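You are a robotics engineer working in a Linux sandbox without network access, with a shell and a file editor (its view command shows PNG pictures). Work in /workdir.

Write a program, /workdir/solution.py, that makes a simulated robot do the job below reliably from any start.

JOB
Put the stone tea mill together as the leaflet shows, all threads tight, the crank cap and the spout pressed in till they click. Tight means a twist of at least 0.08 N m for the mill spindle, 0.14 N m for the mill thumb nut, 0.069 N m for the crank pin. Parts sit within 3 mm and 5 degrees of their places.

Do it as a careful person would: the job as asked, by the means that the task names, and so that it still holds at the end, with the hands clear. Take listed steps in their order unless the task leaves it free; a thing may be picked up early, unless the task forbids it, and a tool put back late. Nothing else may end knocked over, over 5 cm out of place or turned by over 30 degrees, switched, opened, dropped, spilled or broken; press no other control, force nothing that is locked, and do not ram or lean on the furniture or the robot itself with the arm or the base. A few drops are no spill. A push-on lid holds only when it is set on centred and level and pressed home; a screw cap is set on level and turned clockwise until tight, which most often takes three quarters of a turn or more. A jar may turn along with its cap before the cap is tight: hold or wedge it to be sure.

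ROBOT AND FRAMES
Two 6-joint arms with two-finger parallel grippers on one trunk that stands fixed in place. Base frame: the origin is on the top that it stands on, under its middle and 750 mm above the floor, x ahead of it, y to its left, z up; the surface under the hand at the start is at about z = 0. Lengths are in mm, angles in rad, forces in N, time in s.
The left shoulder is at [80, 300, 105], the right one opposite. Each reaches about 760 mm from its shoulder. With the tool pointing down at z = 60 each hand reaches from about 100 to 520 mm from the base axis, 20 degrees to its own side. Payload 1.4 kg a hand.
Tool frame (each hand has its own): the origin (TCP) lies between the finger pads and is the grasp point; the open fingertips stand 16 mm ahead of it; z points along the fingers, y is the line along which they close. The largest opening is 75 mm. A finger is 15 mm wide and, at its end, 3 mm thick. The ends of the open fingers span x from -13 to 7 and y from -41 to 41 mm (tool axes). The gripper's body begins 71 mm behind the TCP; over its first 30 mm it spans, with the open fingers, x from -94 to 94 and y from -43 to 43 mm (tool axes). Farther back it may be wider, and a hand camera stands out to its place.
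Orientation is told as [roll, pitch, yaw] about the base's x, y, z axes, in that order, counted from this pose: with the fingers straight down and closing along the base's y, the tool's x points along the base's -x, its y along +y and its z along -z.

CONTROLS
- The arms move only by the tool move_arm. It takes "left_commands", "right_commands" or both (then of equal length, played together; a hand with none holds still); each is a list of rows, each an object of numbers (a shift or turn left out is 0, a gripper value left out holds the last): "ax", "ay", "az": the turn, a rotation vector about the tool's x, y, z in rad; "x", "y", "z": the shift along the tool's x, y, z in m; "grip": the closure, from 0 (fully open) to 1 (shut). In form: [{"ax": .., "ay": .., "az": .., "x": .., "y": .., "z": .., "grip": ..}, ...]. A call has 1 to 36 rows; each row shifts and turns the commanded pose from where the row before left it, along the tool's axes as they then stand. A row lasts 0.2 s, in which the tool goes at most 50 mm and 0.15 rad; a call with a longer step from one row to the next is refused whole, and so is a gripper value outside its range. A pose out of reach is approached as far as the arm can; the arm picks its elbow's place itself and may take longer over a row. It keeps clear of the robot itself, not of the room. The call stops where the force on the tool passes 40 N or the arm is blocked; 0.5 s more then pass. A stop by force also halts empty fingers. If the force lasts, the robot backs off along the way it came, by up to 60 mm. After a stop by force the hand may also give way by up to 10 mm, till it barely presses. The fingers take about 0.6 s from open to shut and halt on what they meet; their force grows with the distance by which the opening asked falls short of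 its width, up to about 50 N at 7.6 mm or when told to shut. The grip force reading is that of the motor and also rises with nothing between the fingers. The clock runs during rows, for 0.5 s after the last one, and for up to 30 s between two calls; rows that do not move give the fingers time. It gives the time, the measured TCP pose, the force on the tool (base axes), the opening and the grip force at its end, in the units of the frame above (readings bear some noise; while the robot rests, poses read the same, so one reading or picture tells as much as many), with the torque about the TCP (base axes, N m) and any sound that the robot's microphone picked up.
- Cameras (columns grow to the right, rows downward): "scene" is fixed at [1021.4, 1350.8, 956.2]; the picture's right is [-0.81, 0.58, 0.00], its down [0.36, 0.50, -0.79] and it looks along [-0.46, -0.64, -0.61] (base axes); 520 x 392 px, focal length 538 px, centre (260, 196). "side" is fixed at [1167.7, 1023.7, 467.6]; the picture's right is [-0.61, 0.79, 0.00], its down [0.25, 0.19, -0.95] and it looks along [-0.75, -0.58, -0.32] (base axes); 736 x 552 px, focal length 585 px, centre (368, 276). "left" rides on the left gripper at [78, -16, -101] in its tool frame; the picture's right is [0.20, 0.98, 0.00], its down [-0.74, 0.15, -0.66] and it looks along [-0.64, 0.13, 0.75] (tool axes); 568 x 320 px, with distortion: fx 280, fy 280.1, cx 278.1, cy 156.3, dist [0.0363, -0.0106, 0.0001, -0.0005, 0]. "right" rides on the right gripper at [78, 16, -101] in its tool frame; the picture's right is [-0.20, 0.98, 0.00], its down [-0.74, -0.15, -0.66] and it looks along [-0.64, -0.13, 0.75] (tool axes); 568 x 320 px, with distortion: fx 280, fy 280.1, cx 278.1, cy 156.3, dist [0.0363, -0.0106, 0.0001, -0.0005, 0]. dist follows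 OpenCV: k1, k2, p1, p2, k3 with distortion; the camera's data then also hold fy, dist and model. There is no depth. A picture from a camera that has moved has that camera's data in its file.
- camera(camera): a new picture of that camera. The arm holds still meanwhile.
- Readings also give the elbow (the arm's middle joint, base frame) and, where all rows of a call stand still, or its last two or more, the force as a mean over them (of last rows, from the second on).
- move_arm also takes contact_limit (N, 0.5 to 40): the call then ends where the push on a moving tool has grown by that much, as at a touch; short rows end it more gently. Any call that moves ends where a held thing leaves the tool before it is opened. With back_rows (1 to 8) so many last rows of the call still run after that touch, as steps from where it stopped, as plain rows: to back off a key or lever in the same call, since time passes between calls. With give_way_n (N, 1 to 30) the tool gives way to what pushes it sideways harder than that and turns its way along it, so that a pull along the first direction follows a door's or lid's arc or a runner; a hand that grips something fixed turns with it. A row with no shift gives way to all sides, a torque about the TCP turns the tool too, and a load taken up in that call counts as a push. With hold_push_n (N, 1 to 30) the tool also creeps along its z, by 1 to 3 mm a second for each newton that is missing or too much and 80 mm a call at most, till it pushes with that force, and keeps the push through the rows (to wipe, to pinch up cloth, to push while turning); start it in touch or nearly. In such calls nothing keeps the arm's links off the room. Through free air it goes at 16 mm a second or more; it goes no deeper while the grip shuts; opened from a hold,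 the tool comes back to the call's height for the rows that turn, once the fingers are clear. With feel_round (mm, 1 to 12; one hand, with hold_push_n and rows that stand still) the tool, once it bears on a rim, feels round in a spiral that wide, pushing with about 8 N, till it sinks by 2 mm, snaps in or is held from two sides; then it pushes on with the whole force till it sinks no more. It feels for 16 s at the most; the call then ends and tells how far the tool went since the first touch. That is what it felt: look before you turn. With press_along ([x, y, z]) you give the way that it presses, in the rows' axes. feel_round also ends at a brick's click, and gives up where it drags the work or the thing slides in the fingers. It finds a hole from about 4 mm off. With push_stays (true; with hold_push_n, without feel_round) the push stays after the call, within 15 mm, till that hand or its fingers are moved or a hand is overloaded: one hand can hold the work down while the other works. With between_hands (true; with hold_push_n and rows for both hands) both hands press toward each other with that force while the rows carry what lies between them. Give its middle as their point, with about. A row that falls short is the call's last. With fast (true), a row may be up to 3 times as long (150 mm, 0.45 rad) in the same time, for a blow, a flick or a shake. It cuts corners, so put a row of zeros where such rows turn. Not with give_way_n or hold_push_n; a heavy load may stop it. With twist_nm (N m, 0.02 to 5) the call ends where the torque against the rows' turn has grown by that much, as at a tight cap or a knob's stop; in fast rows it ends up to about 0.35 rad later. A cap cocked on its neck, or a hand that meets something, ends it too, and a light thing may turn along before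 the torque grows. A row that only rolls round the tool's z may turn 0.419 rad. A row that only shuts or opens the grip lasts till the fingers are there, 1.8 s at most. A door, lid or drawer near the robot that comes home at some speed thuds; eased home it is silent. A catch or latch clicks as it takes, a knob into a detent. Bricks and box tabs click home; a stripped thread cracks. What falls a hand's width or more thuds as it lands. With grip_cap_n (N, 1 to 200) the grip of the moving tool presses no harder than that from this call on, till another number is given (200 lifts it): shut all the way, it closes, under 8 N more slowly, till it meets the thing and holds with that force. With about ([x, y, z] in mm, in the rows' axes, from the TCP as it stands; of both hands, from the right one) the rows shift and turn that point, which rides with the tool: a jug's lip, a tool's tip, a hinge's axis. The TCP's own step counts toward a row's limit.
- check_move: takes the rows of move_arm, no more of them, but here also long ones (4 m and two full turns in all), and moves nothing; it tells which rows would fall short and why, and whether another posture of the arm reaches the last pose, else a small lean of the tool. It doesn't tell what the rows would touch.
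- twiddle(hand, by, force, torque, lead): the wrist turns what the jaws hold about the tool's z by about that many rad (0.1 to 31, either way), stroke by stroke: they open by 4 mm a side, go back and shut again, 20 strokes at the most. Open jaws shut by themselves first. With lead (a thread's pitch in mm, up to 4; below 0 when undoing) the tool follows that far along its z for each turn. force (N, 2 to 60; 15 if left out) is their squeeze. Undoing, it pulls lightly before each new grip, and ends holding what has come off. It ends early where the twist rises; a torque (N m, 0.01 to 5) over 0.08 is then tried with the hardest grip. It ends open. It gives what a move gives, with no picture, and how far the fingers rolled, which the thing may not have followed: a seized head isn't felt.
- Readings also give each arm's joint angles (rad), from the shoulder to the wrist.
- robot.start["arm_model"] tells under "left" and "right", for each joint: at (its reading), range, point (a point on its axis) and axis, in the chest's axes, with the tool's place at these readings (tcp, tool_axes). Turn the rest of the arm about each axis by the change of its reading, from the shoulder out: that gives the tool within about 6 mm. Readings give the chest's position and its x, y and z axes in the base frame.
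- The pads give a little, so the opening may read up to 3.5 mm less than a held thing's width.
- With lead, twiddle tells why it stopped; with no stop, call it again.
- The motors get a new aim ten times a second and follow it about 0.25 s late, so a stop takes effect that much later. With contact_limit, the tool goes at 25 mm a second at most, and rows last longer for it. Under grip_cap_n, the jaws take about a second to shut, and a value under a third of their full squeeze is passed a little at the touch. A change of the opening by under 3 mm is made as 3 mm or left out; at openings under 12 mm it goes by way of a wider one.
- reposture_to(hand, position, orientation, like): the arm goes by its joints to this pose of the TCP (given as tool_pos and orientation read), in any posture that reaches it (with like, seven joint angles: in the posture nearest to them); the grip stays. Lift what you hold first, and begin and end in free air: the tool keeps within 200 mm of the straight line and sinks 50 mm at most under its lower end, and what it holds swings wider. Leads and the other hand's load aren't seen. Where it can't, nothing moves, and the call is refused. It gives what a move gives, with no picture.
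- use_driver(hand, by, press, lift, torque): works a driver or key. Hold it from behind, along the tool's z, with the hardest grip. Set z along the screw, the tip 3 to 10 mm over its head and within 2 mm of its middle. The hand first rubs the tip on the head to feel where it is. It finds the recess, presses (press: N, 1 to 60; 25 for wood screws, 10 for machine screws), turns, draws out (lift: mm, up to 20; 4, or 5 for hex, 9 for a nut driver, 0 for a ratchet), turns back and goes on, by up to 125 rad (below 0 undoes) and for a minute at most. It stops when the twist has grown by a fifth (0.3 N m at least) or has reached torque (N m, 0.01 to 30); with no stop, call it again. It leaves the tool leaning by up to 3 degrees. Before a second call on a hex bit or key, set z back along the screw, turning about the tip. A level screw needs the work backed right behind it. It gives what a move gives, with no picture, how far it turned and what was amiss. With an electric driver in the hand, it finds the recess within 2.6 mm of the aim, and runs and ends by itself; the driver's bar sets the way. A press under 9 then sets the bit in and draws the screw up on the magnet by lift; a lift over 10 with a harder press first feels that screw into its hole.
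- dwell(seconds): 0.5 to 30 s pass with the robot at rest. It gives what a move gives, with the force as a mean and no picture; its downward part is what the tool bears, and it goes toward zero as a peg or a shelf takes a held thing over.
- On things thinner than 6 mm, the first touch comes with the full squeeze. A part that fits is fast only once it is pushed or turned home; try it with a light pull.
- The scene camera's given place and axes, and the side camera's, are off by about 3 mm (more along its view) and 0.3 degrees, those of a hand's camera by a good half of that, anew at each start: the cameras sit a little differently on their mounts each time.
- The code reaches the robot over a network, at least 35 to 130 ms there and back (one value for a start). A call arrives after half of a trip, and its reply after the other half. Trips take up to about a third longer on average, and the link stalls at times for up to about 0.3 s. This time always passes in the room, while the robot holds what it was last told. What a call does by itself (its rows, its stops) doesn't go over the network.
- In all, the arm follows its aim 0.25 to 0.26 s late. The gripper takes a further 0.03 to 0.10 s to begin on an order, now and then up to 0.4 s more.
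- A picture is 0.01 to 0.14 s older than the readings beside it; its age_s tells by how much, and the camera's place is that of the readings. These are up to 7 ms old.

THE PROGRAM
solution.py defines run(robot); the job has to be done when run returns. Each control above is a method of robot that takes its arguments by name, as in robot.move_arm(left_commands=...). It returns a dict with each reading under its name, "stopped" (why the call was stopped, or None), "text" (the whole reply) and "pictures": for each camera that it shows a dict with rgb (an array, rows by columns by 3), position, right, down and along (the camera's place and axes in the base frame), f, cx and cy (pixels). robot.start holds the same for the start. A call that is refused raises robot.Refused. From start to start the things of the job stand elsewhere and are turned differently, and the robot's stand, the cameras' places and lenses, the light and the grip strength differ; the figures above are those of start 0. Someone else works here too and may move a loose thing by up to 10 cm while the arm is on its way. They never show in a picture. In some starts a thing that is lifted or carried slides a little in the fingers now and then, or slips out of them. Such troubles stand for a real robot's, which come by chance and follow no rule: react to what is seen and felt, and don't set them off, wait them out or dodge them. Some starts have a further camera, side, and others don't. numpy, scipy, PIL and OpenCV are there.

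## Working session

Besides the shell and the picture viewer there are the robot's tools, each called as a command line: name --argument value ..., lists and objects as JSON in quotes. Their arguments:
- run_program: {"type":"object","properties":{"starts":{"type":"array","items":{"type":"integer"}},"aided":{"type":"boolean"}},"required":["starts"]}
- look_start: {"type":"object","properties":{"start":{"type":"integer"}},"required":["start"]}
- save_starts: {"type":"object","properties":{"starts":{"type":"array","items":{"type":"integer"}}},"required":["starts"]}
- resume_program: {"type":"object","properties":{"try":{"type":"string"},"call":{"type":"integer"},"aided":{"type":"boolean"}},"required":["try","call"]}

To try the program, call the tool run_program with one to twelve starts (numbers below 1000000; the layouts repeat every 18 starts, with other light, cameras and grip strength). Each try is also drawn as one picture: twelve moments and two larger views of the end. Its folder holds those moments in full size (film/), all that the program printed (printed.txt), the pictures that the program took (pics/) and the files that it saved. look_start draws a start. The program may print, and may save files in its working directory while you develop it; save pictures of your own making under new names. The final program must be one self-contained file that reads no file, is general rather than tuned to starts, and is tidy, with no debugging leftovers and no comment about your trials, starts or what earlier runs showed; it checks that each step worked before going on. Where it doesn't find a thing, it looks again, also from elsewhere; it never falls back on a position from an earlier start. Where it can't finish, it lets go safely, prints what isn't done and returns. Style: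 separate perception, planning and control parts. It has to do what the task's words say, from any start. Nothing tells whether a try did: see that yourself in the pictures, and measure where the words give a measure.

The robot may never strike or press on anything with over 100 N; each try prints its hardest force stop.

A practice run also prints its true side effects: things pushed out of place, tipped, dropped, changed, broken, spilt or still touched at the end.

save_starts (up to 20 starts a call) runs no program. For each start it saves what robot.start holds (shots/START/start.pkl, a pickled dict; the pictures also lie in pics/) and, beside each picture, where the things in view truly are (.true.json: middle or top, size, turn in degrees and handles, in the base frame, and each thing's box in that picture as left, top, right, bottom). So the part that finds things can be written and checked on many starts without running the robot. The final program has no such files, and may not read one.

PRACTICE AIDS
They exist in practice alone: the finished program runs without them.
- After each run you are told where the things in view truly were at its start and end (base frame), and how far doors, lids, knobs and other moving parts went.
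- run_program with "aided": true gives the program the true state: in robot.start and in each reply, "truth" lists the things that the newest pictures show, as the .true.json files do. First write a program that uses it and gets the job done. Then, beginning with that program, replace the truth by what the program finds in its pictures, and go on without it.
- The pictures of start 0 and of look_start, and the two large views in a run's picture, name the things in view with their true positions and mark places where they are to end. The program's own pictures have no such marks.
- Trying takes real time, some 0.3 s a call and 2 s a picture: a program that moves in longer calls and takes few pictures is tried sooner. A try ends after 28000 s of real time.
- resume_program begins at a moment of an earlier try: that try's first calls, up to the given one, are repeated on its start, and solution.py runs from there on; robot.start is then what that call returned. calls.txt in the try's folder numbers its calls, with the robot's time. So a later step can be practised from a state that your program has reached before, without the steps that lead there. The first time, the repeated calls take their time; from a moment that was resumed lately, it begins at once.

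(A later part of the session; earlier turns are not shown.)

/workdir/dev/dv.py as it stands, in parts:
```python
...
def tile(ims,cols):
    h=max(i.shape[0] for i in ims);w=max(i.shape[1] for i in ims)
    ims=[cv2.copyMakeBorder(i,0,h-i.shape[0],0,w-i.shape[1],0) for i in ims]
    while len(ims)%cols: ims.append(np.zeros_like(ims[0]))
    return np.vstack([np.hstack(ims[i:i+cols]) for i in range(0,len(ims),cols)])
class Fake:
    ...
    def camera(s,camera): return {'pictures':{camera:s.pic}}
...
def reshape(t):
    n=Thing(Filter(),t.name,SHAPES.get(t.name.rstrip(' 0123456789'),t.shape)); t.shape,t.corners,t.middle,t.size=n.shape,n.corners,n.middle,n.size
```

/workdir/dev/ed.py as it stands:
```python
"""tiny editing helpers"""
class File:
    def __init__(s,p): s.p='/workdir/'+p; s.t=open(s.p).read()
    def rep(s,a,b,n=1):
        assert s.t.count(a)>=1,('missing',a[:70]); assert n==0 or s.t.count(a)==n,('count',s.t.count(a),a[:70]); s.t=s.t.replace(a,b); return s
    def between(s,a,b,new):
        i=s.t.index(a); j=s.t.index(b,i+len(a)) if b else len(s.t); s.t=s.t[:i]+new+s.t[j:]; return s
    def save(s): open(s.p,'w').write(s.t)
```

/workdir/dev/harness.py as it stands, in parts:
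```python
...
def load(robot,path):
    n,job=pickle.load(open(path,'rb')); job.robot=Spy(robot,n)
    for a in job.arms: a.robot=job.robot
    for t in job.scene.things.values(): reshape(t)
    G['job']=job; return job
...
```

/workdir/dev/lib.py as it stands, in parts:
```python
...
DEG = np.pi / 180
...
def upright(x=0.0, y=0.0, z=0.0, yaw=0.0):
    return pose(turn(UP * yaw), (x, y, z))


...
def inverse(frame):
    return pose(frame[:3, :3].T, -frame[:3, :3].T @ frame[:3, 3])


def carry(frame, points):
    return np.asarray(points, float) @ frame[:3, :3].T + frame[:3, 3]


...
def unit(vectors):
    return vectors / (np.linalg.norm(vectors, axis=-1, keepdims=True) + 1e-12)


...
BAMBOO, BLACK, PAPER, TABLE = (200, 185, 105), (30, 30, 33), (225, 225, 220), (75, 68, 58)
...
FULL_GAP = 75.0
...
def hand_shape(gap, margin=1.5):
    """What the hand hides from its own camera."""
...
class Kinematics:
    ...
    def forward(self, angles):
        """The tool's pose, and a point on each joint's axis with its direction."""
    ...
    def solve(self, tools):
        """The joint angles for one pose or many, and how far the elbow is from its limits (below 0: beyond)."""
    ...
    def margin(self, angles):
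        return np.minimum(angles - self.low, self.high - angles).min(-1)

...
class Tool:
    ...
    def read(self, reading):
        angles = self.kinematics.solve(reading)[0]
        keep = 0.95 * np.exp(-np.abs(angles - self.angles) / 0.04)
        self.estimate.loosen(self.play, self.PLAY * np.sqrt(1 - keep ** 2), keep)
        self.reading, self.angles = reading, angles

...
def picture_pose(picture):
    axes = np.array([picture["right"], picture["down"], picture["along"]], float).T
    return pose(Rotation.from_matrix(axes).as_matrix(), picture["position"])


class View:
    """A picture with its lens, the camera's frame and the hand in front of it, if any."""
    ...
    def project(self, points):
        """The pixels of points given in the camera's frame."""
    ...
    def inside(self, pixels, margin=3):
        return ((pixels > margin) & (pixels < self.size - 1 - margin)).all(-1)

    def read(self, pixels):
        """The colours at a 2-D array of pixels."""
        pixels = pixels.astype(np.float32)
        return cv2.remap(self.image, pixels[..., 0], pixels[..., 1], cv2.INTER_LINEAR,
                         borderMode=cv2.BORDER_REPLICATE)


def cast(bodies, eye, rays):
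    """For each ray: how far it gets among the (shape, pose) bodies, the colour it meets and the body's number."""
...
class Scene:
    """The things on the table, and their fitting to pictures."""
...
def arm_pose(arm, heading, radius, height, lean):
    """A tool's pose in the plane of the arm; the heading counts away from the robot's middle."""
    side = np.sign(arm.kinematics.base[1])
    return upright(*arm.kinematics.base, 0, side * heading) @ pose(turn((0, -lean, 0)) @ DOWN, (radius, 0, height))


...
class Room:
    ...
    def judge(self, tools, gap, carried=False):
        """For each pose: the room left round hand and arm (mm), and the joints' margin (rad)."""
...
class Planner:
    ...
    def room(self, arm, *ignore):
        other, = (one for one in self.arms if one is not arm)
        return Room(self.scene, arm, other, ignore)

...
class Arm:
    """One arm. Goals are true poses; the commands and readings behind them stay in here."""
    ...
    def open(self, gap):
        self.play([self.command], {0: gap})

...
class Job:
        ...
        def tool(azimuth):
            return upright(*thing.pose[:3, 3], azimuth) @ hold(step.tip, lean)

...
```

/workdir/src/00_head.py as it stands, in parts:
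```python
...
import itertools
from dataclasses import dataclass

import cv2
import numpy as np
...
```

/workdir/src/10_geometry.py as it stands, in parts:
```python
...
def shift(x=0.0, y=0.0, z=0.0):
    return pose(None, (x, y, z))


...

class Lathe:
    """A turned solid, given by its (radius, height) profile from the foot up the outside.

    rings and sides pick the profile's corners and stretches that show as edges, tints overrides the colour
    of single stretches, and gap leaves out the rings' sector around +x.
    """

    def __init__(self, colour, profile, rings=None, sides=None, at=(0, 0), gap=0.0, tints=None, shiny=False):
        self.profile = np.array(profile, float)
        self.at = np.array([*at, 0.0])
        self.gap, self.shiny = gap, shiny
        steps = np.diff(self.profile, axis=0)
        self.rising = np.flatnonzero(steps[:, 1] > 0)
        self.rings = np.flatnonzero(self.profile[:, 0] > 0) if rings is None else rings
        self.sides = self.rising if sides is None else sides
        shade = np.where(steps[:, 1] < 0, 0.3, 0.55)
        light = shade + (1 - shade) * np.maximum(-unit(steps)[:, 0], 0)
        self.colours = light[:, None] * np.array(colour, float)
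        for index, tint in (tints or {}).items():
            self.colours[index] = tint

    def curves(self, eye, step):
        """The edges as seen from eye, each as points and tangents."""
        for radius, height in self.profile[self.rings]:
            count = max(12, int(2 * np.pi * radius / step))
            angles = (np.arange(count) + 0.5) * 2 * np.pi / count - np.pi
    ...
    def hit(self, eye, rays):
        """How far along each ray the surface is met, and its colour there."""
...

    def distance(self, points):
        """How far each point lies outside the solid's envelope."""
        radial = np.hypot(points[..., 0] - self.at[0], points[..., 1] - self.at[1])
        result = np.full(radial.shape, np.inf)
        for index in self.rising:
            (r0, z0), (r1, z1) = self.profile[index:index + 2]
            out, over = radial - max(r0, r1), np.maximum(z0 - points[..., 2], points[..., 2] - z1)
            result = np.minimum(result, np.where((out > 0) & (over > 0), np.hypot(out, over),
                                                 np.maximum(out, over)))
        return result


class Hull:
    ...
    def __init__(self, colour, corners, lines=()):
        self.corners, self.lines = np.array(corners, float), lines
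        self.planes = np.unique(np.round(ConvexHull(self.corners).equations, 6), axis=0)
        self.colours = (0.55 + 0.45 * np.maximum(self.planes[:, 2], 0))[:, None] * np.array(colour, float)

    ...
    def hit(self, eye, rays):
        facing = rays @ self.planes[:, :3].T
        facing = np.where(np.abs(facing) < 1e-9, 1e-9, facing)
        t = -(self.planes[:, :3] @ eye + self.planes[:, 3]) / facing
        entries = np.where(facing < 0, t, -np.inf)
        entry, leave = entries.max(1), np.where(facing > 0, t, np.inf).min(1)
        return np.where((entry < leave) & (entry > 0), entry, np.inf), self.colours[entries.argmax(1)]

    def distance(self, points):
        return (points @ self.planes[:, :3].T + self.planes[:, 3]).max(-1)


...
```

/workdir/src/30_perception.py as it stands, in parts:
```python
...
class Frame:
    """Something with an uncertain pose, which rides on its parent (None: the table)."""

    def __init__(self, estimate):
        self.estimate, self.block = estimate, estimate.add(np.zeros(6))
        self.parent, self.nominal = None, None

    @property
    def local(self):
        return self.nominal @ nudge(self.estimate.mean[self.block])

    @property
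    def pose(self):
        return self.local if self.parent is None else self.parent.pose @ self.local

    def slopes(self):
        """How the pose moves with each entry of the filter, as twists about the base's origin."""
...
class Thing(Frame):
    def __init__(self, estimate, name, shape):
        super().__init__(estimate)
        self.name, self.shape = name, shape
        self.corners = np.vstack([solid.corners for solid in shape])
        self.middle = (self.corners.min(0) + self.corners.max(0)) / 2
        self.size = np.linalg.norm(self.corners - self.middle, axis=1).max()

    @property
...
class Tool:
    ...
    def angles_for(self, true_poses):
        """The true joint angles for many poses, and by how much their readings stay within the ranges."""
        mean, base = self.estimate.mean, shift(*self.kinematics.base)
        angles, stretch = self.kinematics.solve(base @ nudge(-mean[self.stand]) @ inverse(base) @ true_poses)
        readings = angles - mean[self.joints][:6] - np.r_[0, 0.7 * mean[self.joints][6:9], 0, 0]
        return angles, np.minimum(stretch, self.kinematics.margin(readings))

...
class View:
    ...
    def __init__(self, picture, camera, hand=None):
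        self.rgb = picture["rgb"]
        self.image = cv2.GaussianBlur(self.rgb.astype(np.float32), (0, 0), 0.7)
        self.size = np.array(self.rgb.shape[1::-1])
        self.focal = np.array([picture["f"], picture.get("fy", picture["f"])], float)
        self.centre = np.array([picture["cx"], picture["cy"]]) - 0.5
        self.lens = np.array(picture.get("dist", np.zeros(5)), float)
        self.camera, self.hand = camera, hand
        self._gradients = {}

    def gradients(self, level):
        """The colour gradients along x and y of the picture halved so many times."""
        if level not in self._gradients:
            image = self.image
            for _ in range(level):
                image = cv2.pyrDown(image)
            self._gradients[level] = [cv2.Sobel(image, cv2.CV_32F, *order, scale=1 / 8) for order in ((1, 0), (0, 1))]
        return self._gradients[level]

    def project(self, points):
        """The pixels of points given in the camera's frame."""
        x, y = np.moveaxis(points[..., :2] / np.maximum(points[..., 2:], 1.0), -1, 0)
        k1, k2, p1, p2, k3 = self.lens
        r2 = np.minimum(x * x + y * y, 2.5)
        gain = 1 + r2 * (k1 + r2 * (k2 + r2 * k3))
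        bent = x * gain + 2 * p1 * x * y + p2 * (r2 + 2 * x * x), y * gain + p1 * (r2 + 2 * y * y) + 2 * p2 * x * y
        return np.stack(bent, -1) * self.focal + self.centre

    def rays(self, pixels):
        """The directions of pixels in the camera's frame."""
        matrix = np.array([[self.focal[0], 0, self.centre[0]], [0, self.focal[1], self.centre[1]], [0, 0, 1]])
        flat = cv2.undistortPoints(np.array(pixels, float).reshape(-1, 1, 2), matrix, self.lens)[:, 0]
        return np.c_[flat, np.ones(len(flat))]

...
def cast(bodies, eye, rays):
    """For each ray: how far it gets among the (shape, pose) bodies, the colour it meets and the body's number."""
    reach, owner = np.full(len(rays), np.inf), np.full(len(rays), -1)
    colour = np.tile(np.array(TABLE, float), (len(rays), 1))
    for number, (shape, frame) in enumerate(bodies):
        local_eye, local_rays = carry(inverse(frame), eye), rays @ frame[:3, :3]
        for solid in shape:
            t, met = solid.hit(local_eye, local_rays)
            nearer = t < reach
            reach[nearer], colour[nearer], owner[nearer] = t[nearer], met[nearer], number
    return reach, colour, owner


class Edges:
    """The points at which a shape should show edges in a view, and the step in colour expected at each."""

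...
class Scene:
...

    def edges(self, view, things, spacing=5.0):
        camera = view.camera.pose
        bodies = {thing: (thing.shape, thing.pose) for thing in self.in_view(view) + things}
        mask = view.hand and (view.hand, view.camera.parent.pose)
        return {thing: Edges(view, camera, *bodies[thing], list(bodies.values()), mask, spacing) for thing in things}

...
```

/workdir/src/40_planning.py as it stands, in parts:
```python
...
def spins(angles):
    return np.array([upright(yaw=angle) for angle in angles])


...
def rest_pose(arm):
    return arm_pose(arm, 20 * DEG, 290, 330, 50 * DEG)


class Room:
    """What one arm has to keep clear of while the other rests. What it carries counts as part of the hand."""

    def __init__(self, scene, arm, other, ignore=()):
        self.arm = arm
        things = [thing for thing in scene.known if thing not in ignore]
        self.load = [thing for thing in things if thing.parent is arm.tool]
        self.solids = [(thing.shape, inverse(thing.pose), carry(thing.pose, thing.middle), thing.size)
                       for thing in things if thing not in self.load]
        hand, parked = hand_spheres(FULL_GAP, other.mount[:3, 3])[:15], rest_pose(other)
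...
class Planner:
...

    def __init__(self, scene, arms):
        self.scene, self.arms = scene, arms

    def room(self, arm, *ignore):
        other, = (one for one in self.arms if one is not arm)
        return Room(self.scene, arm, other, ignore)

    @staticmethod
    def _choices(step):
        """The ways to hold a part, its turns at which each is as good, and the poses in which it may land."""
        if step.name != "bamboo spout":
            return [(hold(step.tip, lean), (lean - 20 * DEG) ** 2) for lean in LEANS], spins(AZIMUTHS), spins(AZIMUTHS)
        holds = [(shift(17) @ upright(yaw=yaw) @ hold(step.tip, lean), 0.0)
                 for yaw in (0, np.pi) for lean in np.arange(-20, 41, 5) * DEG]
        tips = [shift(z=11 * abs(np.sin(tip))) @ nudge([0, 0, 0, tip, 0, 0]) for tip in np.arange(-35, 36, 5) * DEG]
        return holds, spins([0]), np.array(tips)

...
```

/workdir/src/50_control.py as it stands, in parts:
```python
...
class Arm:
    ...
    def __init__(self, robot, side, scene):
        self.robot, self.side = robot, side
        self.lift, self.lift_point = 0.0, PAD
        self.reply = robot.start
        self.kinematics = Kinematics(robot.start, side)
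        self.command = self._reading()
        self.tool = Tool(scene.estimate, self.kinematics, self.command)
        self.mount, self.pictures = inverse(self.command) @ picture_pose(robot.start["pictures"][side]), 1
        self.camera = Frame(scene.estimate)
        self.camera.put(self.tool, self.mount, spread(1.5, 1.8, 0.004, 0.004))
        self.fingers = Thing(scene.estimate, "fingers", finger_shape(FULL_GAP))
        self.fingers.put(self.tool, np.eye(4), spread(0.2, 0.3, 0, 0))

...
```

View /workdir/tmp/a.png

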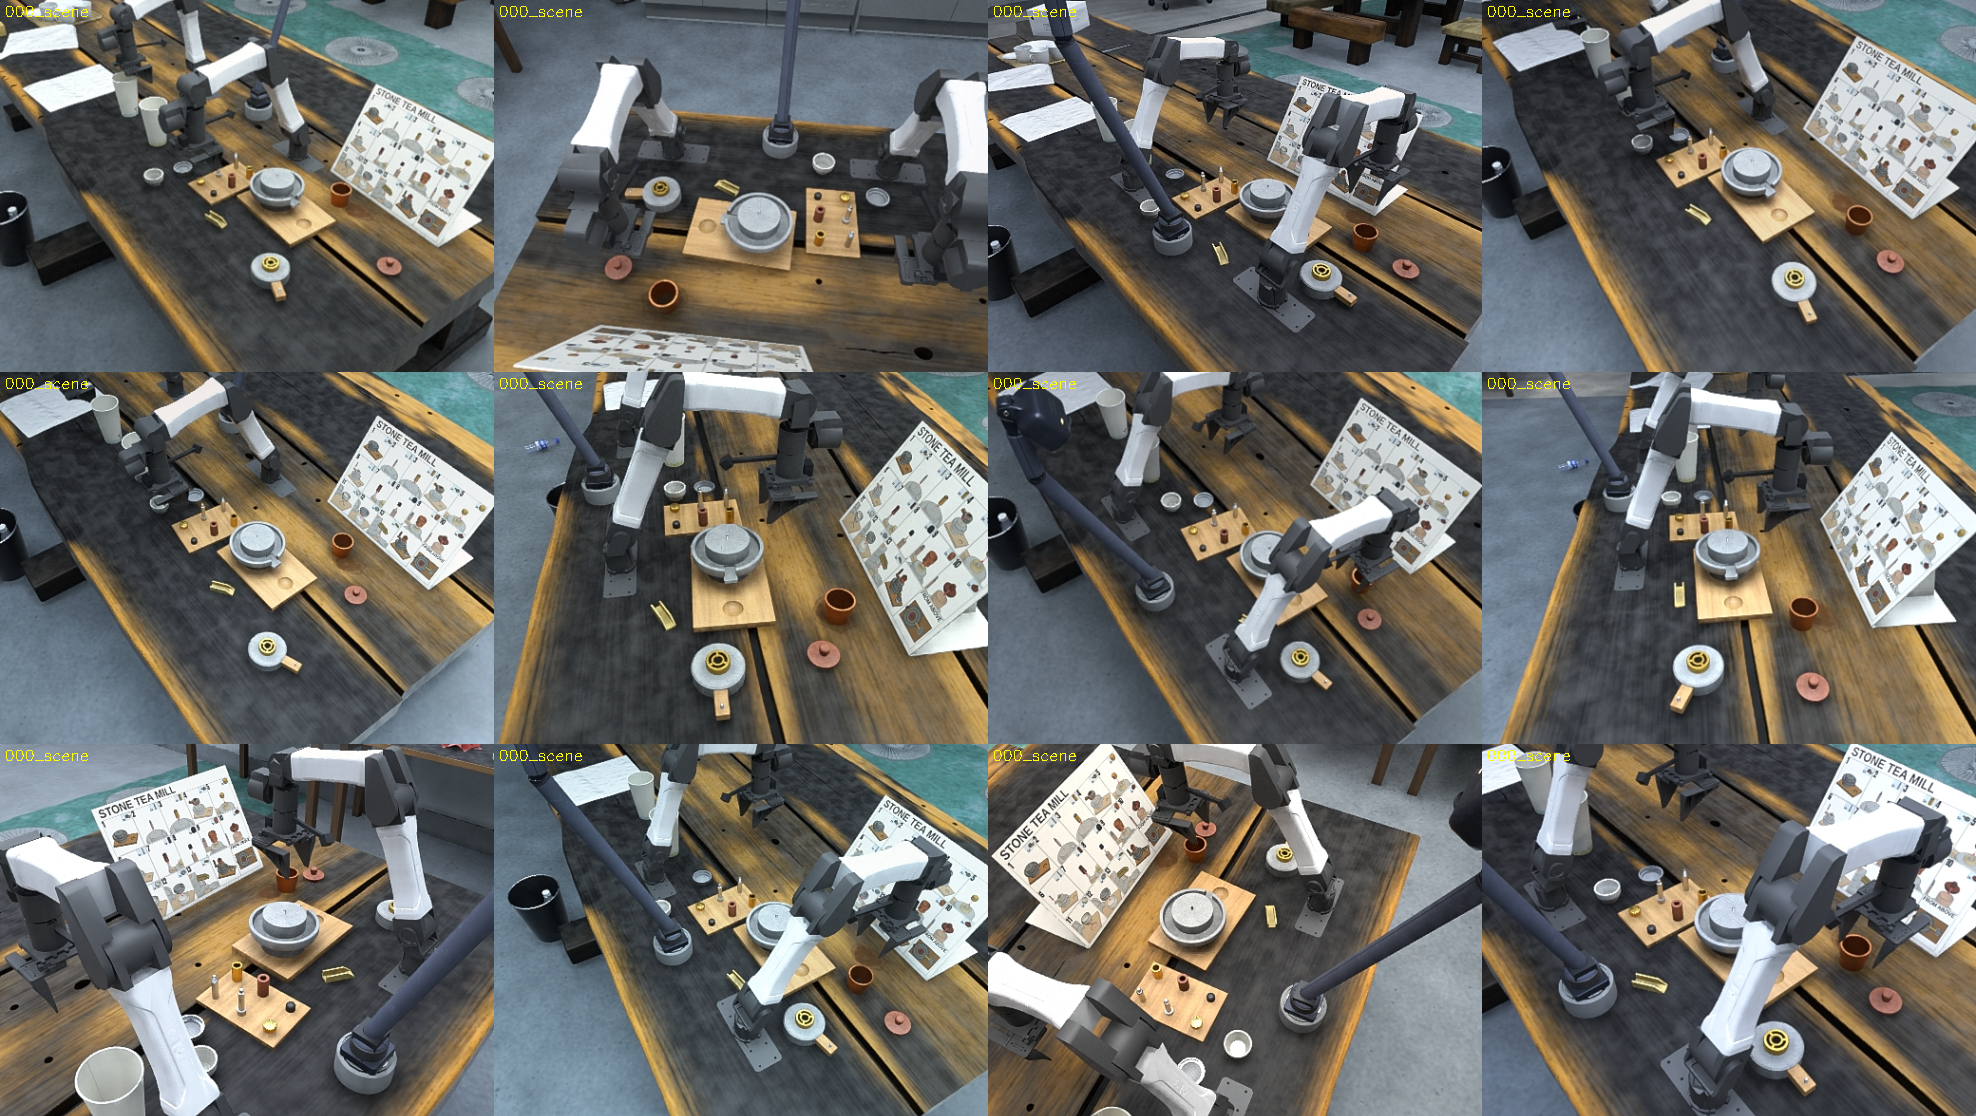

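```bash
cd /workdir; cat > tmp/p3.py <<'P'
import sys; sys.path.insert(0,'dev')
from dv import *
r=Fake(0); sc=Scene(); arms=[Arm(r,s,sc) for s in('left','right')]
X,Y=np.mgrid[-20:640:20,-900:901:20]; pts=np.c_[X.ravel(),Y.ravel(),np.full(X.size,20)].astype(float)
rr=np.minimum(np.hypot(pts[:,0]-60,pts[:,1]-300),np.hypot(pts[:,0]-60,pts[:,1]+300))
want=(rr>110)&(rr<600)&(np.hypot(pts[:,0]+30,pts[:,1])>110)
def cover(arm,T):
    v=View(r.start['pictures'][arm.side],None); C=T@arm.mount; q=carry(inverse(C),pts); px=v.project(q)
    rays=pts-C[:3,3]; ob=np.degrees(np.arccos(-unit(rays)[:,2]))
    hid=np.isfinite(cast([(hand_shape(75,6),T)],C[:3,3],rays)[0])
    return (q[:,2]>50)&v.inside(px,20)&~hid&(ob<57)
def P(arm,h,rad,z,lean,roll):
    q,s=arm.kinematics.solve(arm_pose(arm,h*DEG,rad,z,lean*DEG)); q[5]+=roll*DEG*np.sign(arm.kinematics.base[1])
    return arm.kinematics.forward(q)[0],min(s,arm.kinematics.margin(q))
opts=[]
for h in range(-75,91,15):
  for rad,z,lean in ((210,220,15),(280,225,20),(330,215,20)):
    for roll in (-105,-70,-35,0,35,70,105):
        Ts=[P(a,h,rad,z,lean,roll) for a in arms]
        if min(m for _,m in Ts)<.07: continue
        opts.append(((h,rad,z,lean,roll),cover(arms[0],Ts[0][0])|cover(arms[1],Ts[1][0])))
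print(len(opts))
got=np.zeros(len(pts),int)
for i in range(8):
    k=max(opts,key=lambda o:(o[1]&want&(got==0)).sum()+.3*(o[1]&want&(got==1)).sum()); got+=k[1]; print(k[0],'covered %.2f twice %.2f'%((got[want]>0).mean(),(got[want]>1).mean()))
    if i in(3,5):
        G=np.where(want,got,-1).reshape(X.shape)
        for row in G[::-2]: print(''.join(' ' if g<0 else '.' if g==0 else str(g) for g in row))
P
python3 tmp/p3.py
```

```text
168
(30, 280, 225, 20, 70) covered 0.22 twice 0.00
(-60, 330, 215, 20, 105) covered 0.43 twice 0.00
(45, 280, 225, 20, -105) covered 0.59 twice 0.06
(75, 280, 225, 20, 35) covered 0.70 twice 0.12
                    111111111....1111111.         ..............111....                    
                111111111111111211111111..... ................1111111....11                
             11111111111111111..11111111.........11..........1111111111.111122             
          .11111111111111111.....1111111.......11111.........11111111112222211111          
        ......222221111111........111111.....1111111.........11111111122222111111..        
       1.....111122111111..........11111....111111111........11222111222222222211111       
     111111112211111111111111111111111222.111111111111....111111121122222222221111111.     
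    122211111222222221211111111111111.1111111111111111111111111111111222222211111111111    
   221111..11222222211111222211111.....1111111111111111111111111111111122221111111122111   
  1111111121222222111111111121..........111111111111111111111111121222211....111112221111  
  11111112222222111...1111111..........11111111.111111111......133222222........122211...  
 11111112222221111.....111111..........1111111111111111111.....1222222111.....1111111111.. 
 .1111222222111111......111       .....111111111111111111       ..1111111....1111111111111 
 1111222222111111........           ...11....1111111111           ..111111.111111111111111 
 11111111...1111.........           ...1..       111111           ...111111111111111111111 
 111111..................           .....         11111           .....122211111...111111. 
 1111......................       ......           ......       .......112221111......11.. 
(-60, 330, 215, 20, -105) covered 0.79 twice 0.24
(30, 280, 225, 20, 105) covered 0.84 twice 0.37
                    221111111.1112211111.         .1111111......111....                    
                222222111122222322221111..... .....111111111..1111111....11                
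             11122222222222222112222111111.......1111111111..1111111111.111122             
          .111111222222222221111122211121111...11112111111...11111111112222222222          
        ......2222322222221111111121112211111211111211111....1111111112233322222211        
       1.....1111222222222221111111111221111222111122111.....11222111333333322211111       
     11111111221111222223332222221111233312222222122221...111111132233333333221111111.     
    12221111122222223232222222222222212222222222222221111111112222222333333322111111111    
   221111..11222222212223433322222111112222222222222111111122222222222233332222221122111   
  111111112122222211112223333211111111112222222222211111111222222322223221111222223221111  
  11111112222222111...122332211...11111222212221222211111..111124422222211111111233321...  
 11111112222221111.....22222211112111112222222222222111111..1112322222111111112221111111.. 
 .1111222222111111......111       11111222222222222211111       1.1111111.11.1111111111111 
 1111222222111111........           1112211112111122111           ..111111.111111111111111 
 11111111...1111.........           111211       112111           ...111111111111111111111 
 111111..................           11111         11111           .....122211111...111111. 
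 1111......................       ......           ......       .......112221111......11.. 
(90, 280, 225, 20, -105) covered 0.88 twice 0.47
(-15, 280, 225, 20, 70) covered 0.92 twice 0.59
```

```bash
cd /workdir; python3 - <<'P'
s=open('tmp/p3.py').read()
a=s.index('def P('); b=s.index('print(len(opts))')
s=s[:a]+'''def P(arm,h,rad,z,lean,yaw,roll):
    q,s=arm.kinematics.solve(arm_pose(arm,h*DEG,rad,z,lean*DEG)); q[4:]+=np.array([yaw,roll])*DEG*np.sign(arm.kinematics.base[1])
    return arm.kinematics.forward(q)[0],min(s,arm.kinematics.margin(q))
opts=[]; rooms=[Planner(sc,arms).room(a) for a in arms]
for h in range(-75,91,15):
  for rad,z,lean in ((230,250,22),(280,280,30),(280,340,42),(280,400,55),(350,400,55)):
   for yaw,roll in itertools.product((-45,-25,0,25,45),(-105,-80,-50,0,50,80,105)):
        Ts=[P(a,h,rad,z,lean,yaw,roll) for a in arms]
        if min(m for _,m in Ts)<.07 or rooms[0].judge(Ts[0][0][None],75)[0][0]<50: continue
        opts.append(((h,rad,z,lean,yaw,roll),cover(arms[0],Ts[0][0])|cover(arms[1],Ts[1][0])))
'''+s[b:]
open('tmp/p3.py','w').write(s)
P
python3 tmp/p3.py
```

```text
1540
(-75, 350, 400, 55, 25, -105) covered 0.49 twice 0.00
(-60, 280, 400, 55, 25, -105) covered 0.72 twice 0.25
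(75, 280, 340, 42, 25, -105) covered 0.84 twice 0.31
(0, 280, 340, 42, 45, -105) covered 0.93 twice 0.45
                    111111111111222222111         111222111111221111111                    
                11111111111111112222222221111 11111122221111112222122111111                
             11111222222111111111222222222221111111222221111111223333221111111             
          ..111111222222222221111222222222222211112222221111111333333322...112111          
        ...111111222222222222222222111112222222222222222111112222222222221111221111        
       111122222233333333222222222222221122222222222222221122222222222222212222211..       
     1111122222233333333332222222211111111221112222222222222222222222222233322222...11     
    11111122222233333333332111111211111111112122222222233222222222222222333332222.11111    
   111111122211133333333333111111..11111111112222222223332222222222222333333332111111111   
  1111111122211122333333333111111....1111112111222111133322222222222233333332222222221111  
  1111111122211122222333333211111.......1222111121111112322222222222222221111111122222111  
 111111111222111222221112222............11121111111111112122222222222221111111111122221111 
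 11111111122211111111111112       ....1111111111112221111       22221111111111111112222111 
 111111111122211111111111           ..12221111111111111           111111111111111111222111 
 111111111111111111111111           ...111       211111           11111222222221111..11111 
 1..........11111111111..           .....         22222           111111222222111111111111 
 ...........1111...........       ......           222222       11111111121111111111111111 
(-45, 280, 400, 55, -25, 105) covered 0.96 twice 0.61
(75, 280, 340, 42, -25, 105) covered 0.98 twice 0.73
                    222222222222333333222         222333222222332222211                    
                22222222222222223333333332222 21112233332222223333233111111                
             11111333333222222222333333333332222111333332222222334444321111111             
          ..111111233333333332222333333333333322112233332222222444444432...112111          
        ...111111222333333333333333222223333333332222333222223333333333221111221111        
       11112222223333344433333333333333223333332222222333223333334444444332333332211       
     221112222223333333444333333332222222222111222222223333333333443333334443333311122     
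    22222122222233333333343222222322222222112122222222244333222233333333444443333122222    
   2222222322111333333333342222221122122211112222222223332222222333333444443333222222222   
  222222223321112233333333312222211112221112111222111133322222233333344443332233333332222  
  222222222221112222233333321222211111112333111121111112322222233333332221111122233333222  
 222222221222111222221112222...11111111122232222211111112122222333322221111111222233332222 
 22222221122211111111111112       11112222222222223331111       32221111111111222223333222 
 222222111122211111112111           1123332222222222211           111111111112222222333222 
 222221111112222222221111           111222       211111           111112222222212221122222 
 2111111111122222222111..           11111         22222           111111222222111111111112 
 111111111112222111........       ......           222222       11111111121111111111111111 
(-75, 280, 340, 42, 25, -105) covered 0.99 twice 0.83
(45, 280, 340, 42, -25, 105) covered 1.00 twice 0.90
```

```bash
cd /workdir; python3 - <<'P'
s=open('tmp/p3.py').read()
a=s.index('opts=[]; rooms')
s=s[:a]+'''
rooms=[Planner(sc,arms).room(a) for a in arms]
for rad,z,lean,yaw in ((280,370,48,25),(280,370,48,35),(300,400,55,30),(280,400,55,40),(260,350,43,30),(320,400,56,35)):
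  for A,B in (((-65,-20,25,70),(50,0,-45)),((-65,-5,55),(40,-25)),((-60,-15,30,75),(30,-30)),((-65,-20,25,70),(-45,))):
    got=np.zeros(len(pts),int); mm=9; rm=99
    for sg,hs in((-1,A),(1,B)):
        for h in hs:
            for a,room in zip(arms,rooms):
                T,m=P(a,h,rad,z,lean,-sg*yaw,sg*105); got+=cover(a,T); mm=min(mm,m); rm=min(rm,room.judge(T[None],75)[0][0])
    print(rad,z,lean,yaw,A,B,'covered %.2f twice %.2f margin %.2f room %.0f'%((got[want]>0).mean(),(got[want]>1).mean(),mm,rm))
'''
open('tmp/p4.py','w').write(s)
P
python3 tmp/p4.py
```

```text
280 370 48 25 (-65, -20, 25, 70) (50, 0, -45) covered 0.85 twice 0.60 margin 0.14 room -4
280 370 48 25 (-65, -5, 55) (40, -25) covered 0.79 twice 0.45 margin 0.14 room -4
280 370 48 25 (-60, -15, 30, 75) (30, -30) covered 0.82 twice 0.49 margin 0.14 room 15
280 370 48 25 (-65, -20, 25, 70) (-45,) covered 0.82 twice 0.44 margin 0.14 room -4
280 370 48 35 (-65, -20, 25, 70) (50, 0, -45) covered 0.85 twice 0.53 margin 0.14 room -4
280 370 48 35 (-65, -5, 55) (40, -25) covered 0.81 twice 0.36 margin 0.14 room -4
280 370 48 35 (-60, -15, 30, 75) (30, -30) covered 0.78 twice 0.45 margin 0.14 room 11
280 370 48 35 (-65, -20, 25, 70) (-45,) covered 0.77 twice 0.40 margin 0.14 room -4
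300 400 55 30 (-65, -20, 25, 70) (50, 0, -45) covered 0.81 twice 0.47 margin 0.20 room -8
300 400 55 30 (-65, -5, 55) (40, -25) covered 0.75 twice 0.33 margin 0.20 room -8
300 400 55 30 (-60, -15, 30, 75) (30, -30) covered 0.75 twice 0.38 margin 0.20 room 10
300 400 55 30 (-65, -20, 25, 70) (-45,) covered 0.76 twice 0.36 margin 0.20 room -8
280 400 55 40 (-65, -20, 25, 70) (50, 0, -45) covered 0.86 twice 0.42 margin 0.18 room 11
280 400 55 40 (-65, -5, 55) (40, -25) covered 0.73 twice 0.29 margin 0.18 room 11
280 400 55 40 (-60, -15, 30, 75) (30, -30) covered 0.75 twice 0.39 margin 0.18 room 19
280 400 55 40 (-65, -20, 25, 70) (-45,) covered 0.76 twice 0.35 margin 0.18 room 11
260 350 43 30 (-65, -20, 25, 70) (50, 0, -45) covered 0.87 twice 0.65 margin 0.09 room -4
260 350 43 30 (-65, -5, 55) (40, -25) covered 0.81 twice 0.45 margin 0.09 room -4
260 350 43 30 (-60, -15, 30, 75) (30, -30) covered 0.85 twice 0.52 margin 0.09 room 13
260 350 43 30 (-65, -20, 25, 70) (-45,) covered 0.83 twice 0.42 margin 0.09 room -4
320 400 56 35 (-65, -20, 25, 70) (50, 0, -45) covered 0.81 twice 0.40 margin 0.23 room -9
320 400 56 35 (-65, -5, 55) (40, -25) covered 0.74 twice 0.26 margin 0.23 room -9
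320 400 56 35 (-60, -15, 30, 75) (30, -30) covered 0.74 twice 0.35 margin 0.23 room 11
320 400 56 35 (-65, -20, 25, 70) (-45,) covered 0.75 twice 0.33 margin 0.23 room -9
```

```bash
cd /workdir; cat > tmp/z3.py <<'P'
import sys; sys.path.insert(0,'dev')
from dv import *
ims=[]
for k,cam in ((7,'scene'),(11,'scene'),(0,'scene'),(4,'side'),(15,'scene'),(12,'scene')):
    r=Fake(k); pic=r.start['pictures'][cam]; v=View(pic,None); C=picture_pose(pic)
    im=cv2.resize(pic['rgb'][:,:,::-1],None,fx=2,fy=2,interpolation=cv2.INTER_CUBIC)
    def dot(P,c):
        for u in v.project(carry(inverse(C),P)): cv2.circle(im,tuple(np.round(u*2+.5).astype(int).tolist()),2,c,-1)
    for t in json.load(open(f'shots/{k}/pics/000_{cam}.true.json'))['things']:
        if t['name']=='leaflet':
            print(k,t); F=upright(*t['centre'][:2],0,np.radians(t['yaw']))
            dot(carry(F,[(x,y,z) for x in(-210,210) for y,z in((-96,0),(96,0),(38,265))]),(0,0,255))
        if t['name']=='paper cup':
            print(k,t['size'],t['centre']); F=upright(*t['centre'][:2],0); a=np.arange(16)*np.pi/8
            dot(carry(F,np.vstack([np.c_[r*np.cos(a),r*np.sin(a),z+0*a] for r,z in((30,0),(44,146))])),(0,0,255))
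    ims.append(cv2.resize(im,(780,588),interpolation=cv2.INTER_AREA))
cv2.imwrite('tmp/a.png',tile(ims,3))
P
python3 tmp/z3.py
```

```text
7 [89.0, 87.0, 146.0] [212.0, 392.0, 73.0]
7 [89.0, 87.0, 146.0] [203.0, 153.0, 73.0]
11 [89.0, 87.0, 146.0] [212.0, 392.0, 73.0]
11 [89.0, 87.0, 146.0] [203.0, 153.0, 73.0]
0 [89.0, 87.0, 146.0] [388.0, -293.0, 73.0]
0 [89.0, 87.0, 146.0] [397.0, -53.0, 73.0]
4 [89.0, 87.0, 146.0] [388.0, -192.0, 73.0]
4 [89.0, 87.0, 146.0] [397.0, 47.0, 73.0]
15 [89.0, 87.0, 146.0] [203.0, 403.0, 73.0]
15 {'name': 'leaflet', 'centre': [619.0, -142.0, 133.0], 'size': [420.0, 193.0, 265.0], 'yaw': -89.0, 'tilt': 0, 'foot_top_z': [0.0, 265.0], 'box': [4, 0, 194, 216]}
12 [89.0, 87.0, 146.0] [203.0, 353.0, 73.0]
12 {'name': 'leaflet', 'centre': [693.0, -190.0, 133.0], 'size': [420.0, 193.0, 265.0], 'yaw': -90.0, 'tilt': 0, 'foot_top_z': [0.0, 265.0], 'box': [96, 22, 277, 186]}
```

View /workdir/tmp/a.png

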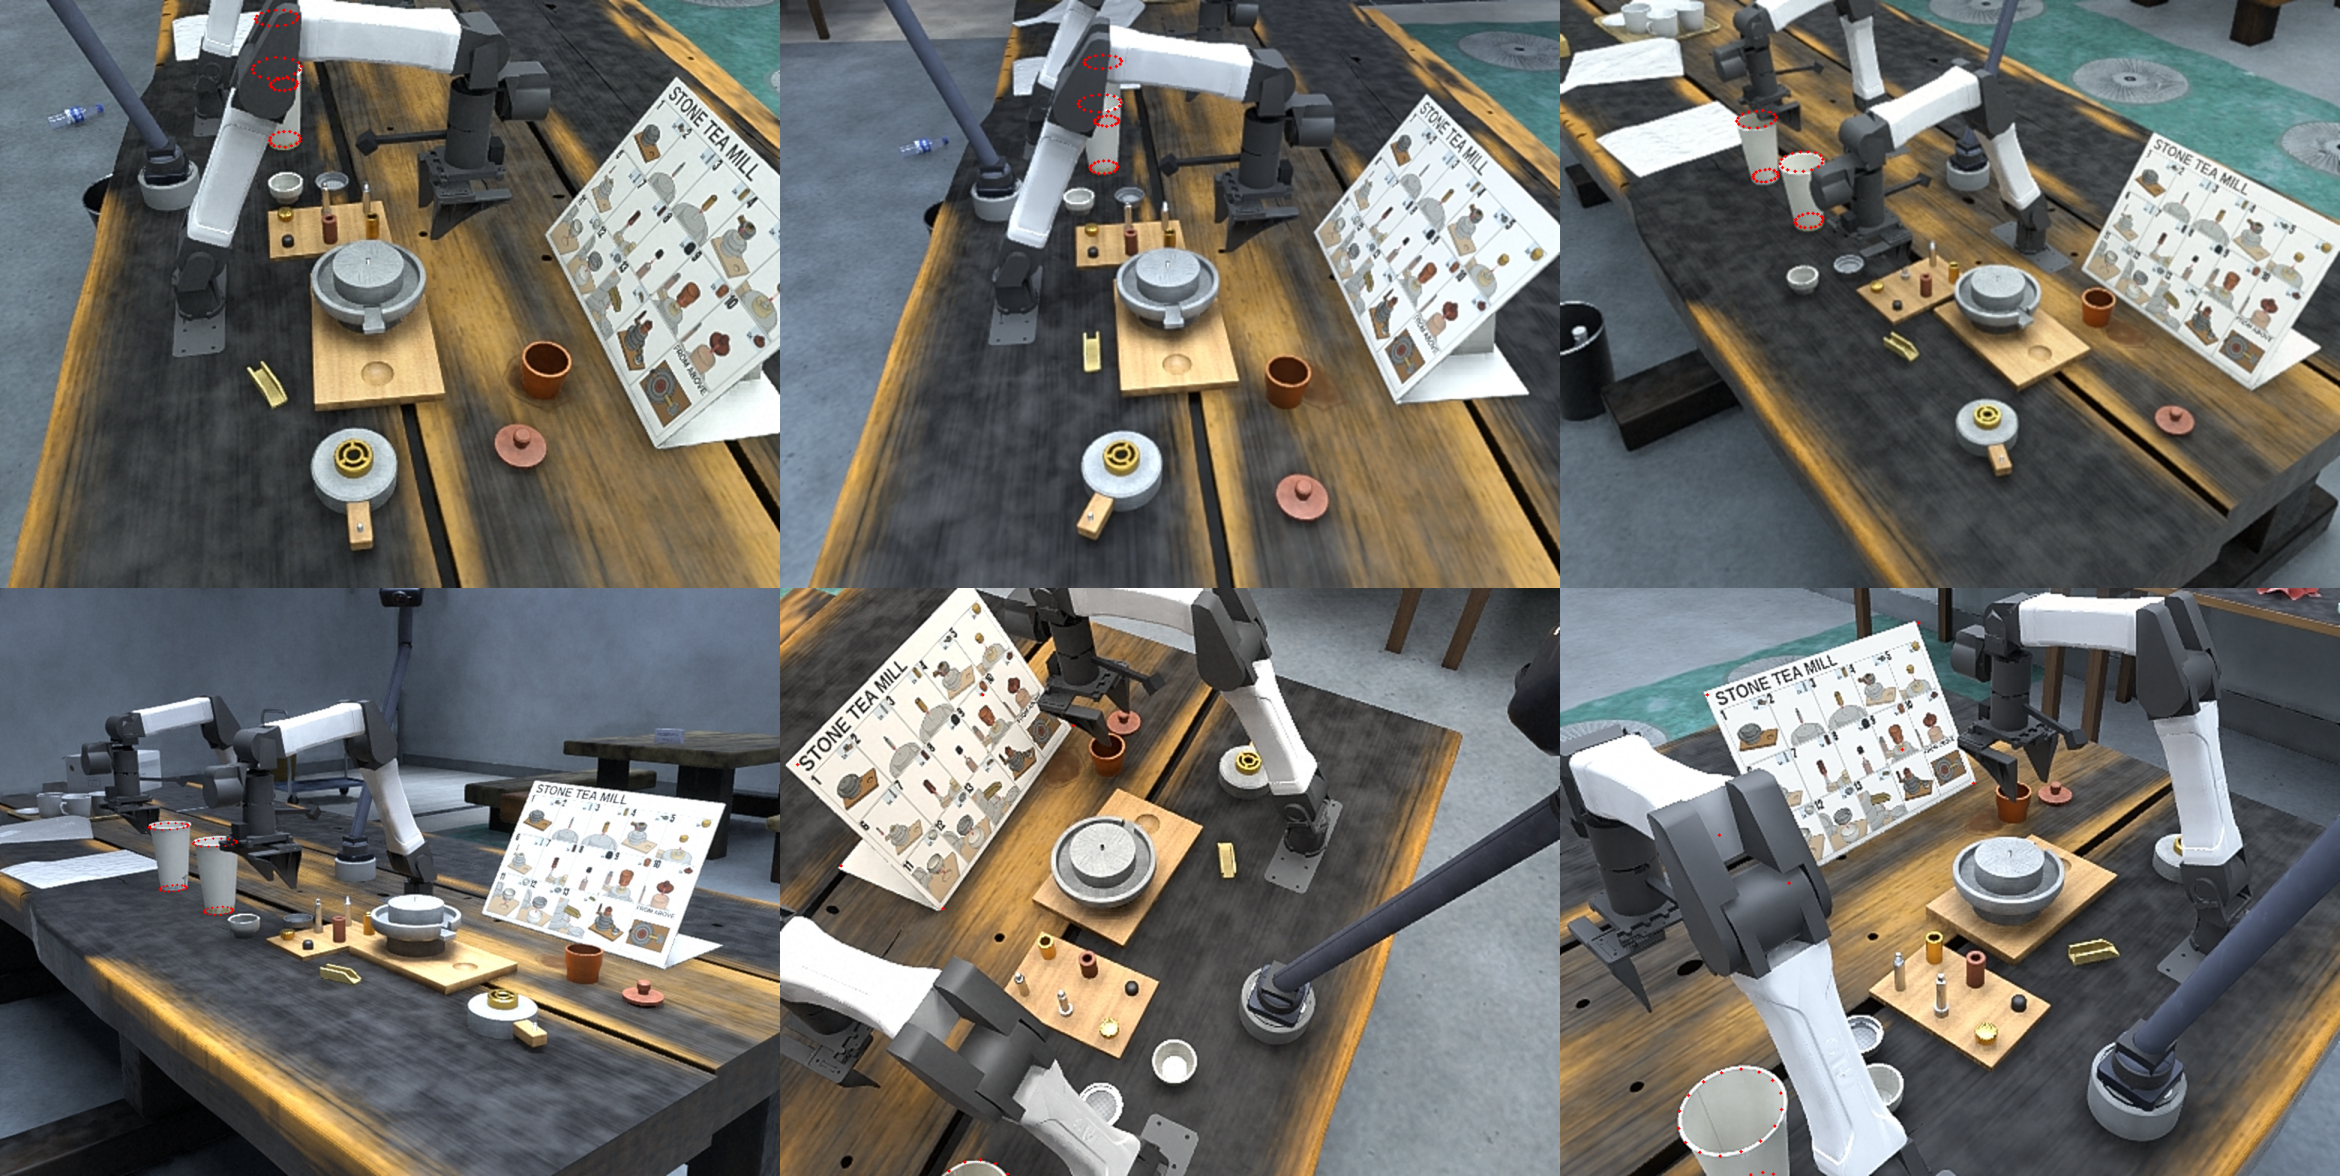

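```bash
cd /workdir; cat > tmp/e1.py <<'P'
import sys; sys.path.insert(0,'dev')
from ed import File
f=File('src/40_planning.py')
f.rep('''class Room:
''','''def lookouts(arm):
    """Poses high over the table from which the hand's camera looks down."""
    poses = []
    for place in ((230, 250, 22 * DEG), (280, 280, 30 * DEG), (280, 340, 42 * DEG), (280, 400, 55 * DEG),
                  (350, 400, 55 * DEG)):
        angles = arm.kinematics.solve(arm_pose(arm, 0, *place))[0]
        for wrist in itertools.product((-45, -25, 0, 25, 45), (-105, -80, -50, 0, 50, 80, 105)):
            poses.append(arm.kinematics.forward(angles + np.r_[0, 0, 0, 0, wrist] * DEG)[0])
    base = shift(*arm.kinematics.base)
    headings = spins(np.arange(-75, 76, 15) * DEG)[:, None]
    return (base @ headings @ inverse(base) @ np.array(poses)).reshape(-1, 4, 4)


def table_points(arms, step=30):
    """Points spread over the table where an arm reaches."""
    x, y = np.mgrid[-20:700:step, -950:951:step].reshape(2, -1)
    radius = np.min([np.hypot(x - arm.kinematics.base[0], y - arm.kinematics.base[1]) for arm in arms], 0)
    return np.c_[x, y, 0 * x + 20.0][(radius > 100) & (radius < 620) & (np.hypot(x + 30, y) > 90)]


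class Room:
''')
f.rep('''    @staticmethod
    def _choices(step):''','''    def viewpoint(self, points, seen, detail, active):
        """The arm and the pose whose picture adds most to how well (0 to 1) each point has been seen, and how
        well it shows each. detail is the wanted number of pixels to a millimetre."""
        options = []
        for arm in self.arms:
            tools = lookouts(arm)
            room, margin = self.room(arm).judge(tools, FULL_GAP)
            tools = tools[(room > 35) & (margin > 0.1)]
            cameras = tools @ arm.mount
            quality = np.array([arm.lens.sharpness(camera, points) for camera in cameras]).clip(0, detail) / detail
            way = np.abs(arm.tool.angles_for(tools)[0] - arm.tool.angles).max(1) + 4 * (active not in (arm, None))
            gains = np.maximum(quality - seen, 0).sum(1) / (1 + way / 12)
            for k in np.argsort(-gains)[:12]:
                shown = quality[k] * self.scene.open_to(cameras[k, :3, 3], points)
                options.append((np.maximum(shown - seen, 0).sum() / (1 + way[k] / 12), arm, tools[k], shown))
        return max(options, key=lambda option: option[0])[1:]

    @staticmethod
    def _choices(step):''')
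f.save()
f=File('src/30_perception.py')
f.rep('''        self._gradients = {}

''','''        self._gradients = {}

    @cached_property
    def clear(self):
        """Which pixels the hand leaves free."""
        pixels = np.mgrid[2:self.size[1]:4, 2:self.size[0]:4][::-1]
        hidden = np.zeros(pixels.shape[1:], np.uint8)
        if self.hand:
            mount = self.camera.local
            rays = self.rays(pixels.reshape(2, -1).T) @ mount[:3, :3].T
            hidden[:] = np.isfinite(cast([(self.hand, np.eye(4))], mount[:3, 3], rays)[0]).reshape(hidden.shape)
        return cv2.resize(cv2.dilate(hidden, np.ones((3, 3))), tuple(self.size), interpolation=cv2.INTER_NEAREST) == 0

    def shows(self, pixels, margin=3):
        x, y = np.moveaxis(pixels.clip(0, self.size - 1).astype(int), -1, 0)
        return self.inside(pixels, margin) & self.clear[y, x]

    def sharpness(self, camera, points):
        """How many pixels a level millimetre spans at each point, with the camera at this pose; 0 where unseen."""
        rays = points - camera[:3, 3]
        seen, length = rays @ camera[:3, :3], np.linalg.norm(rays, axis=1)
        steepness = np.maximum(-rays[:, 2] / length - 0.3, 0) / 0.7
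        return self.focal[0] / length * np.sqrt(steepness) * (seen[:, 2] > 50) * self.shows(self.project(seen), 22)

''')
f.rep('''    def edges(self, view, things, spacing=5.0):''','''    def open_to(self, eye, points):
        """Which points no thing hides from the eye."""
        rays = points - eye
        reach = cast([(thing.shape, thing.pose) for thing in self.known], eye, rays)[0]
        return reach > 1 - 25 / np.linalg.norm(rays, axis=1)

    def edges(self, view, things, spacing=5.0):''')
f.rep('''        for solid in shape:
            t, met = solid.hit(local_eye, local_rays)
            nearer = t < reach
            reach[nearer], colour[nearer], owner[nearer] = t[nearer], met[nearer], number
''','''        for solid in shape:
            apart = solid.middle - local_eye
            near = np.flatnonzero(apart @ apart - (local_rays @ apart) ** 2 / squares < solid.size ** 2)
            if len(near):
                t, met = solid.hit(local_eye, local_rays[near])
                nearer = t < reach[near]
                near = near[nearer]
                reach[near], colour[near], owner[near] = t[nearer], met[nearer], number
''')
f.rep('''    colour = np.tile(np.array(TABLE, float), (len(rays), 1))
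''','''    colour, squares = np.tile(np.array(TABLE, float), (len(rays), 1)), (rays ** 2).sum(1)
''')
f.rep('''        self.middle = (self.corners.min(0) + self.corners.max(0)) / 2
        self.size = np.linalg.norm(self.corners - self.middle, axis=1).max()
''','''        self.middle, self.size = ball_round(self.corners)
''')
f.save()
f=File('src/10_geometry.py')
f.rep('''class Lathe:
''','''def ball_round(points):
    """The middle and the radius of a ball that holds the points."""
    middle = (points.min(0) + points.max(0)) / 2
    return middle, np.linalg.norm(points - middle, axis=1).max()


class Lathe:
''')
f.rep('''        for index, tint in (tints or {}).items():
            self.colours[index] = tint
''','''        for index, tint in (tints or {}).items():
            self.colours[index] = tint
        angles = np.arange(8) * np.pi / 4
        self.corners = np.vstack([np.c_[r * np.cos(angles), r * np.sin(angles), np.full(8, z)]
                                  for r, z in self.profile if r > 0]) + self.at
        self.middle, self.size = ball_round(self.corners)
''')
f.between('''    @property
    def corners(self):''','''    def distance(self, points):
        """How far''','')
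f.rep('''        self.planes = np.unique''','''        self.middle, self.size = ball_round(self.corners)
        self.planes = np.unique''')
f.save()
f=File('src/00_head.py'); f.rep('from dataclasses import dataclass\n','from dataclasses import dataclass\nfrom functools import cached_property\n'); f.save()
f=File('src/50_control.py')
f.rep('''        self.fingers = Thing(''','''        self.lens = View(robot.start["pictures"][side], self.camera, hand_shape(FULL_GAP))
        self.fingers = Thing(''')
f.save()
P
python3 tmp/e1.py; ./build.sh; cat > tmp/p5.py <<'P'
import sys; sys.path.insert(0,'dev')
from dv import *
r=Fake(0); job=Job(r); pts=table_points(job.arms); seen=np.zeros(len(pts)); act=None
for a in job.arms: a.tool.read(rest_pose(a))
print(len(pts))
for i in range(14):
    t0=time.process_time(); arm,T,q=job.planner.viewpoint(pts,seen,.5,act); gain=np.maximum(q-seen,0).sum(); seen=np.maximum(seen,q); act=arm; arm.tool.read(T)
    print(arm.side,T[:3,3].round(),(arm.tool.angles/DEG).round(),'gain %.0f mean %.2f  >.5 %.2f  cpu %.1f'%(gain,seen.mean(),(seen>.5).mean(),time.process_time()-t0))
P
python3 tmp/p5.py
```

```text
1182
right [277. -60. 376.] [  75.   -7.   76.   81.  135. -105.] gain 223 mean 0.19  >.5 0.18  cpu 1.2
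right [261. -37. 308.] [  60.   -7.   76.   81.   90. -105.] gain 141 mean 0.31  >.5 0.29  cpu 0.9
right [ 304. -505.  402.] [-60.  -9.  67.  81.  65. 105.] gain 167 mean 0.45  >.5 0.44  cpu 1.3
right [ 186. -606.  308.] [-75.  -7.  76.  81.  90. 105.] gain 104 mean 0.54  >.5 0.53  cpu 1.2
right [ 366. -307.  436.] [-30.  -9.  67.  81.  45. 105.] gain 99 mean 0.62  >.5 0.63  cpu 1.4
left [243. 560. 402.] [-75.  -9.  67.  81.  65. 105.] gain 111 mean 0.72  >.5 0.77  cpu 1.2
left [186. 606. 308.] [-75.  -7.  76.  81.  90. 105.] gain 61 mean 0.77  >.5 0.82  cpu 1.4
left [373. 355. 402.] [-30.  -9.  67.  81.  65. 105.] gain 61 mean 0.82  >.5 0.88  cpu 1.2
left [147.   3. 367.] [45. -7. 76. 81. 45. 80.] gain 52 mean 0.86  >.5 0.93  cpu 1.5
left [197. 601. 306.] [-60.  -7.  76.  81. 115. 105.] gain 22 mean 0.88  >.5 0.95  cpu 1.1
right [ 183. -590.  298.] [-75.  -7.  76.  81.  90.  80.] gain 23 mean 0.90  >.5 0.97  cpu 1.0
right [ 332. -476.  376.] [-60.  -7.  76.  81.  45. 105.] gain 14 mean 0.91  >.5 0.98  cpu 0.9
left [369. 200. 376.] [  45.   -7.   76.   81.  135. -105.] gain 16 mean 0.93  >.5 0.98  cpu 1.0
left [275. 550. 337.] [ -30.   -7.   76.   81.  115. -105.] gain 8 mean 0.93  >.5 0.99  cpu 1.3
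```

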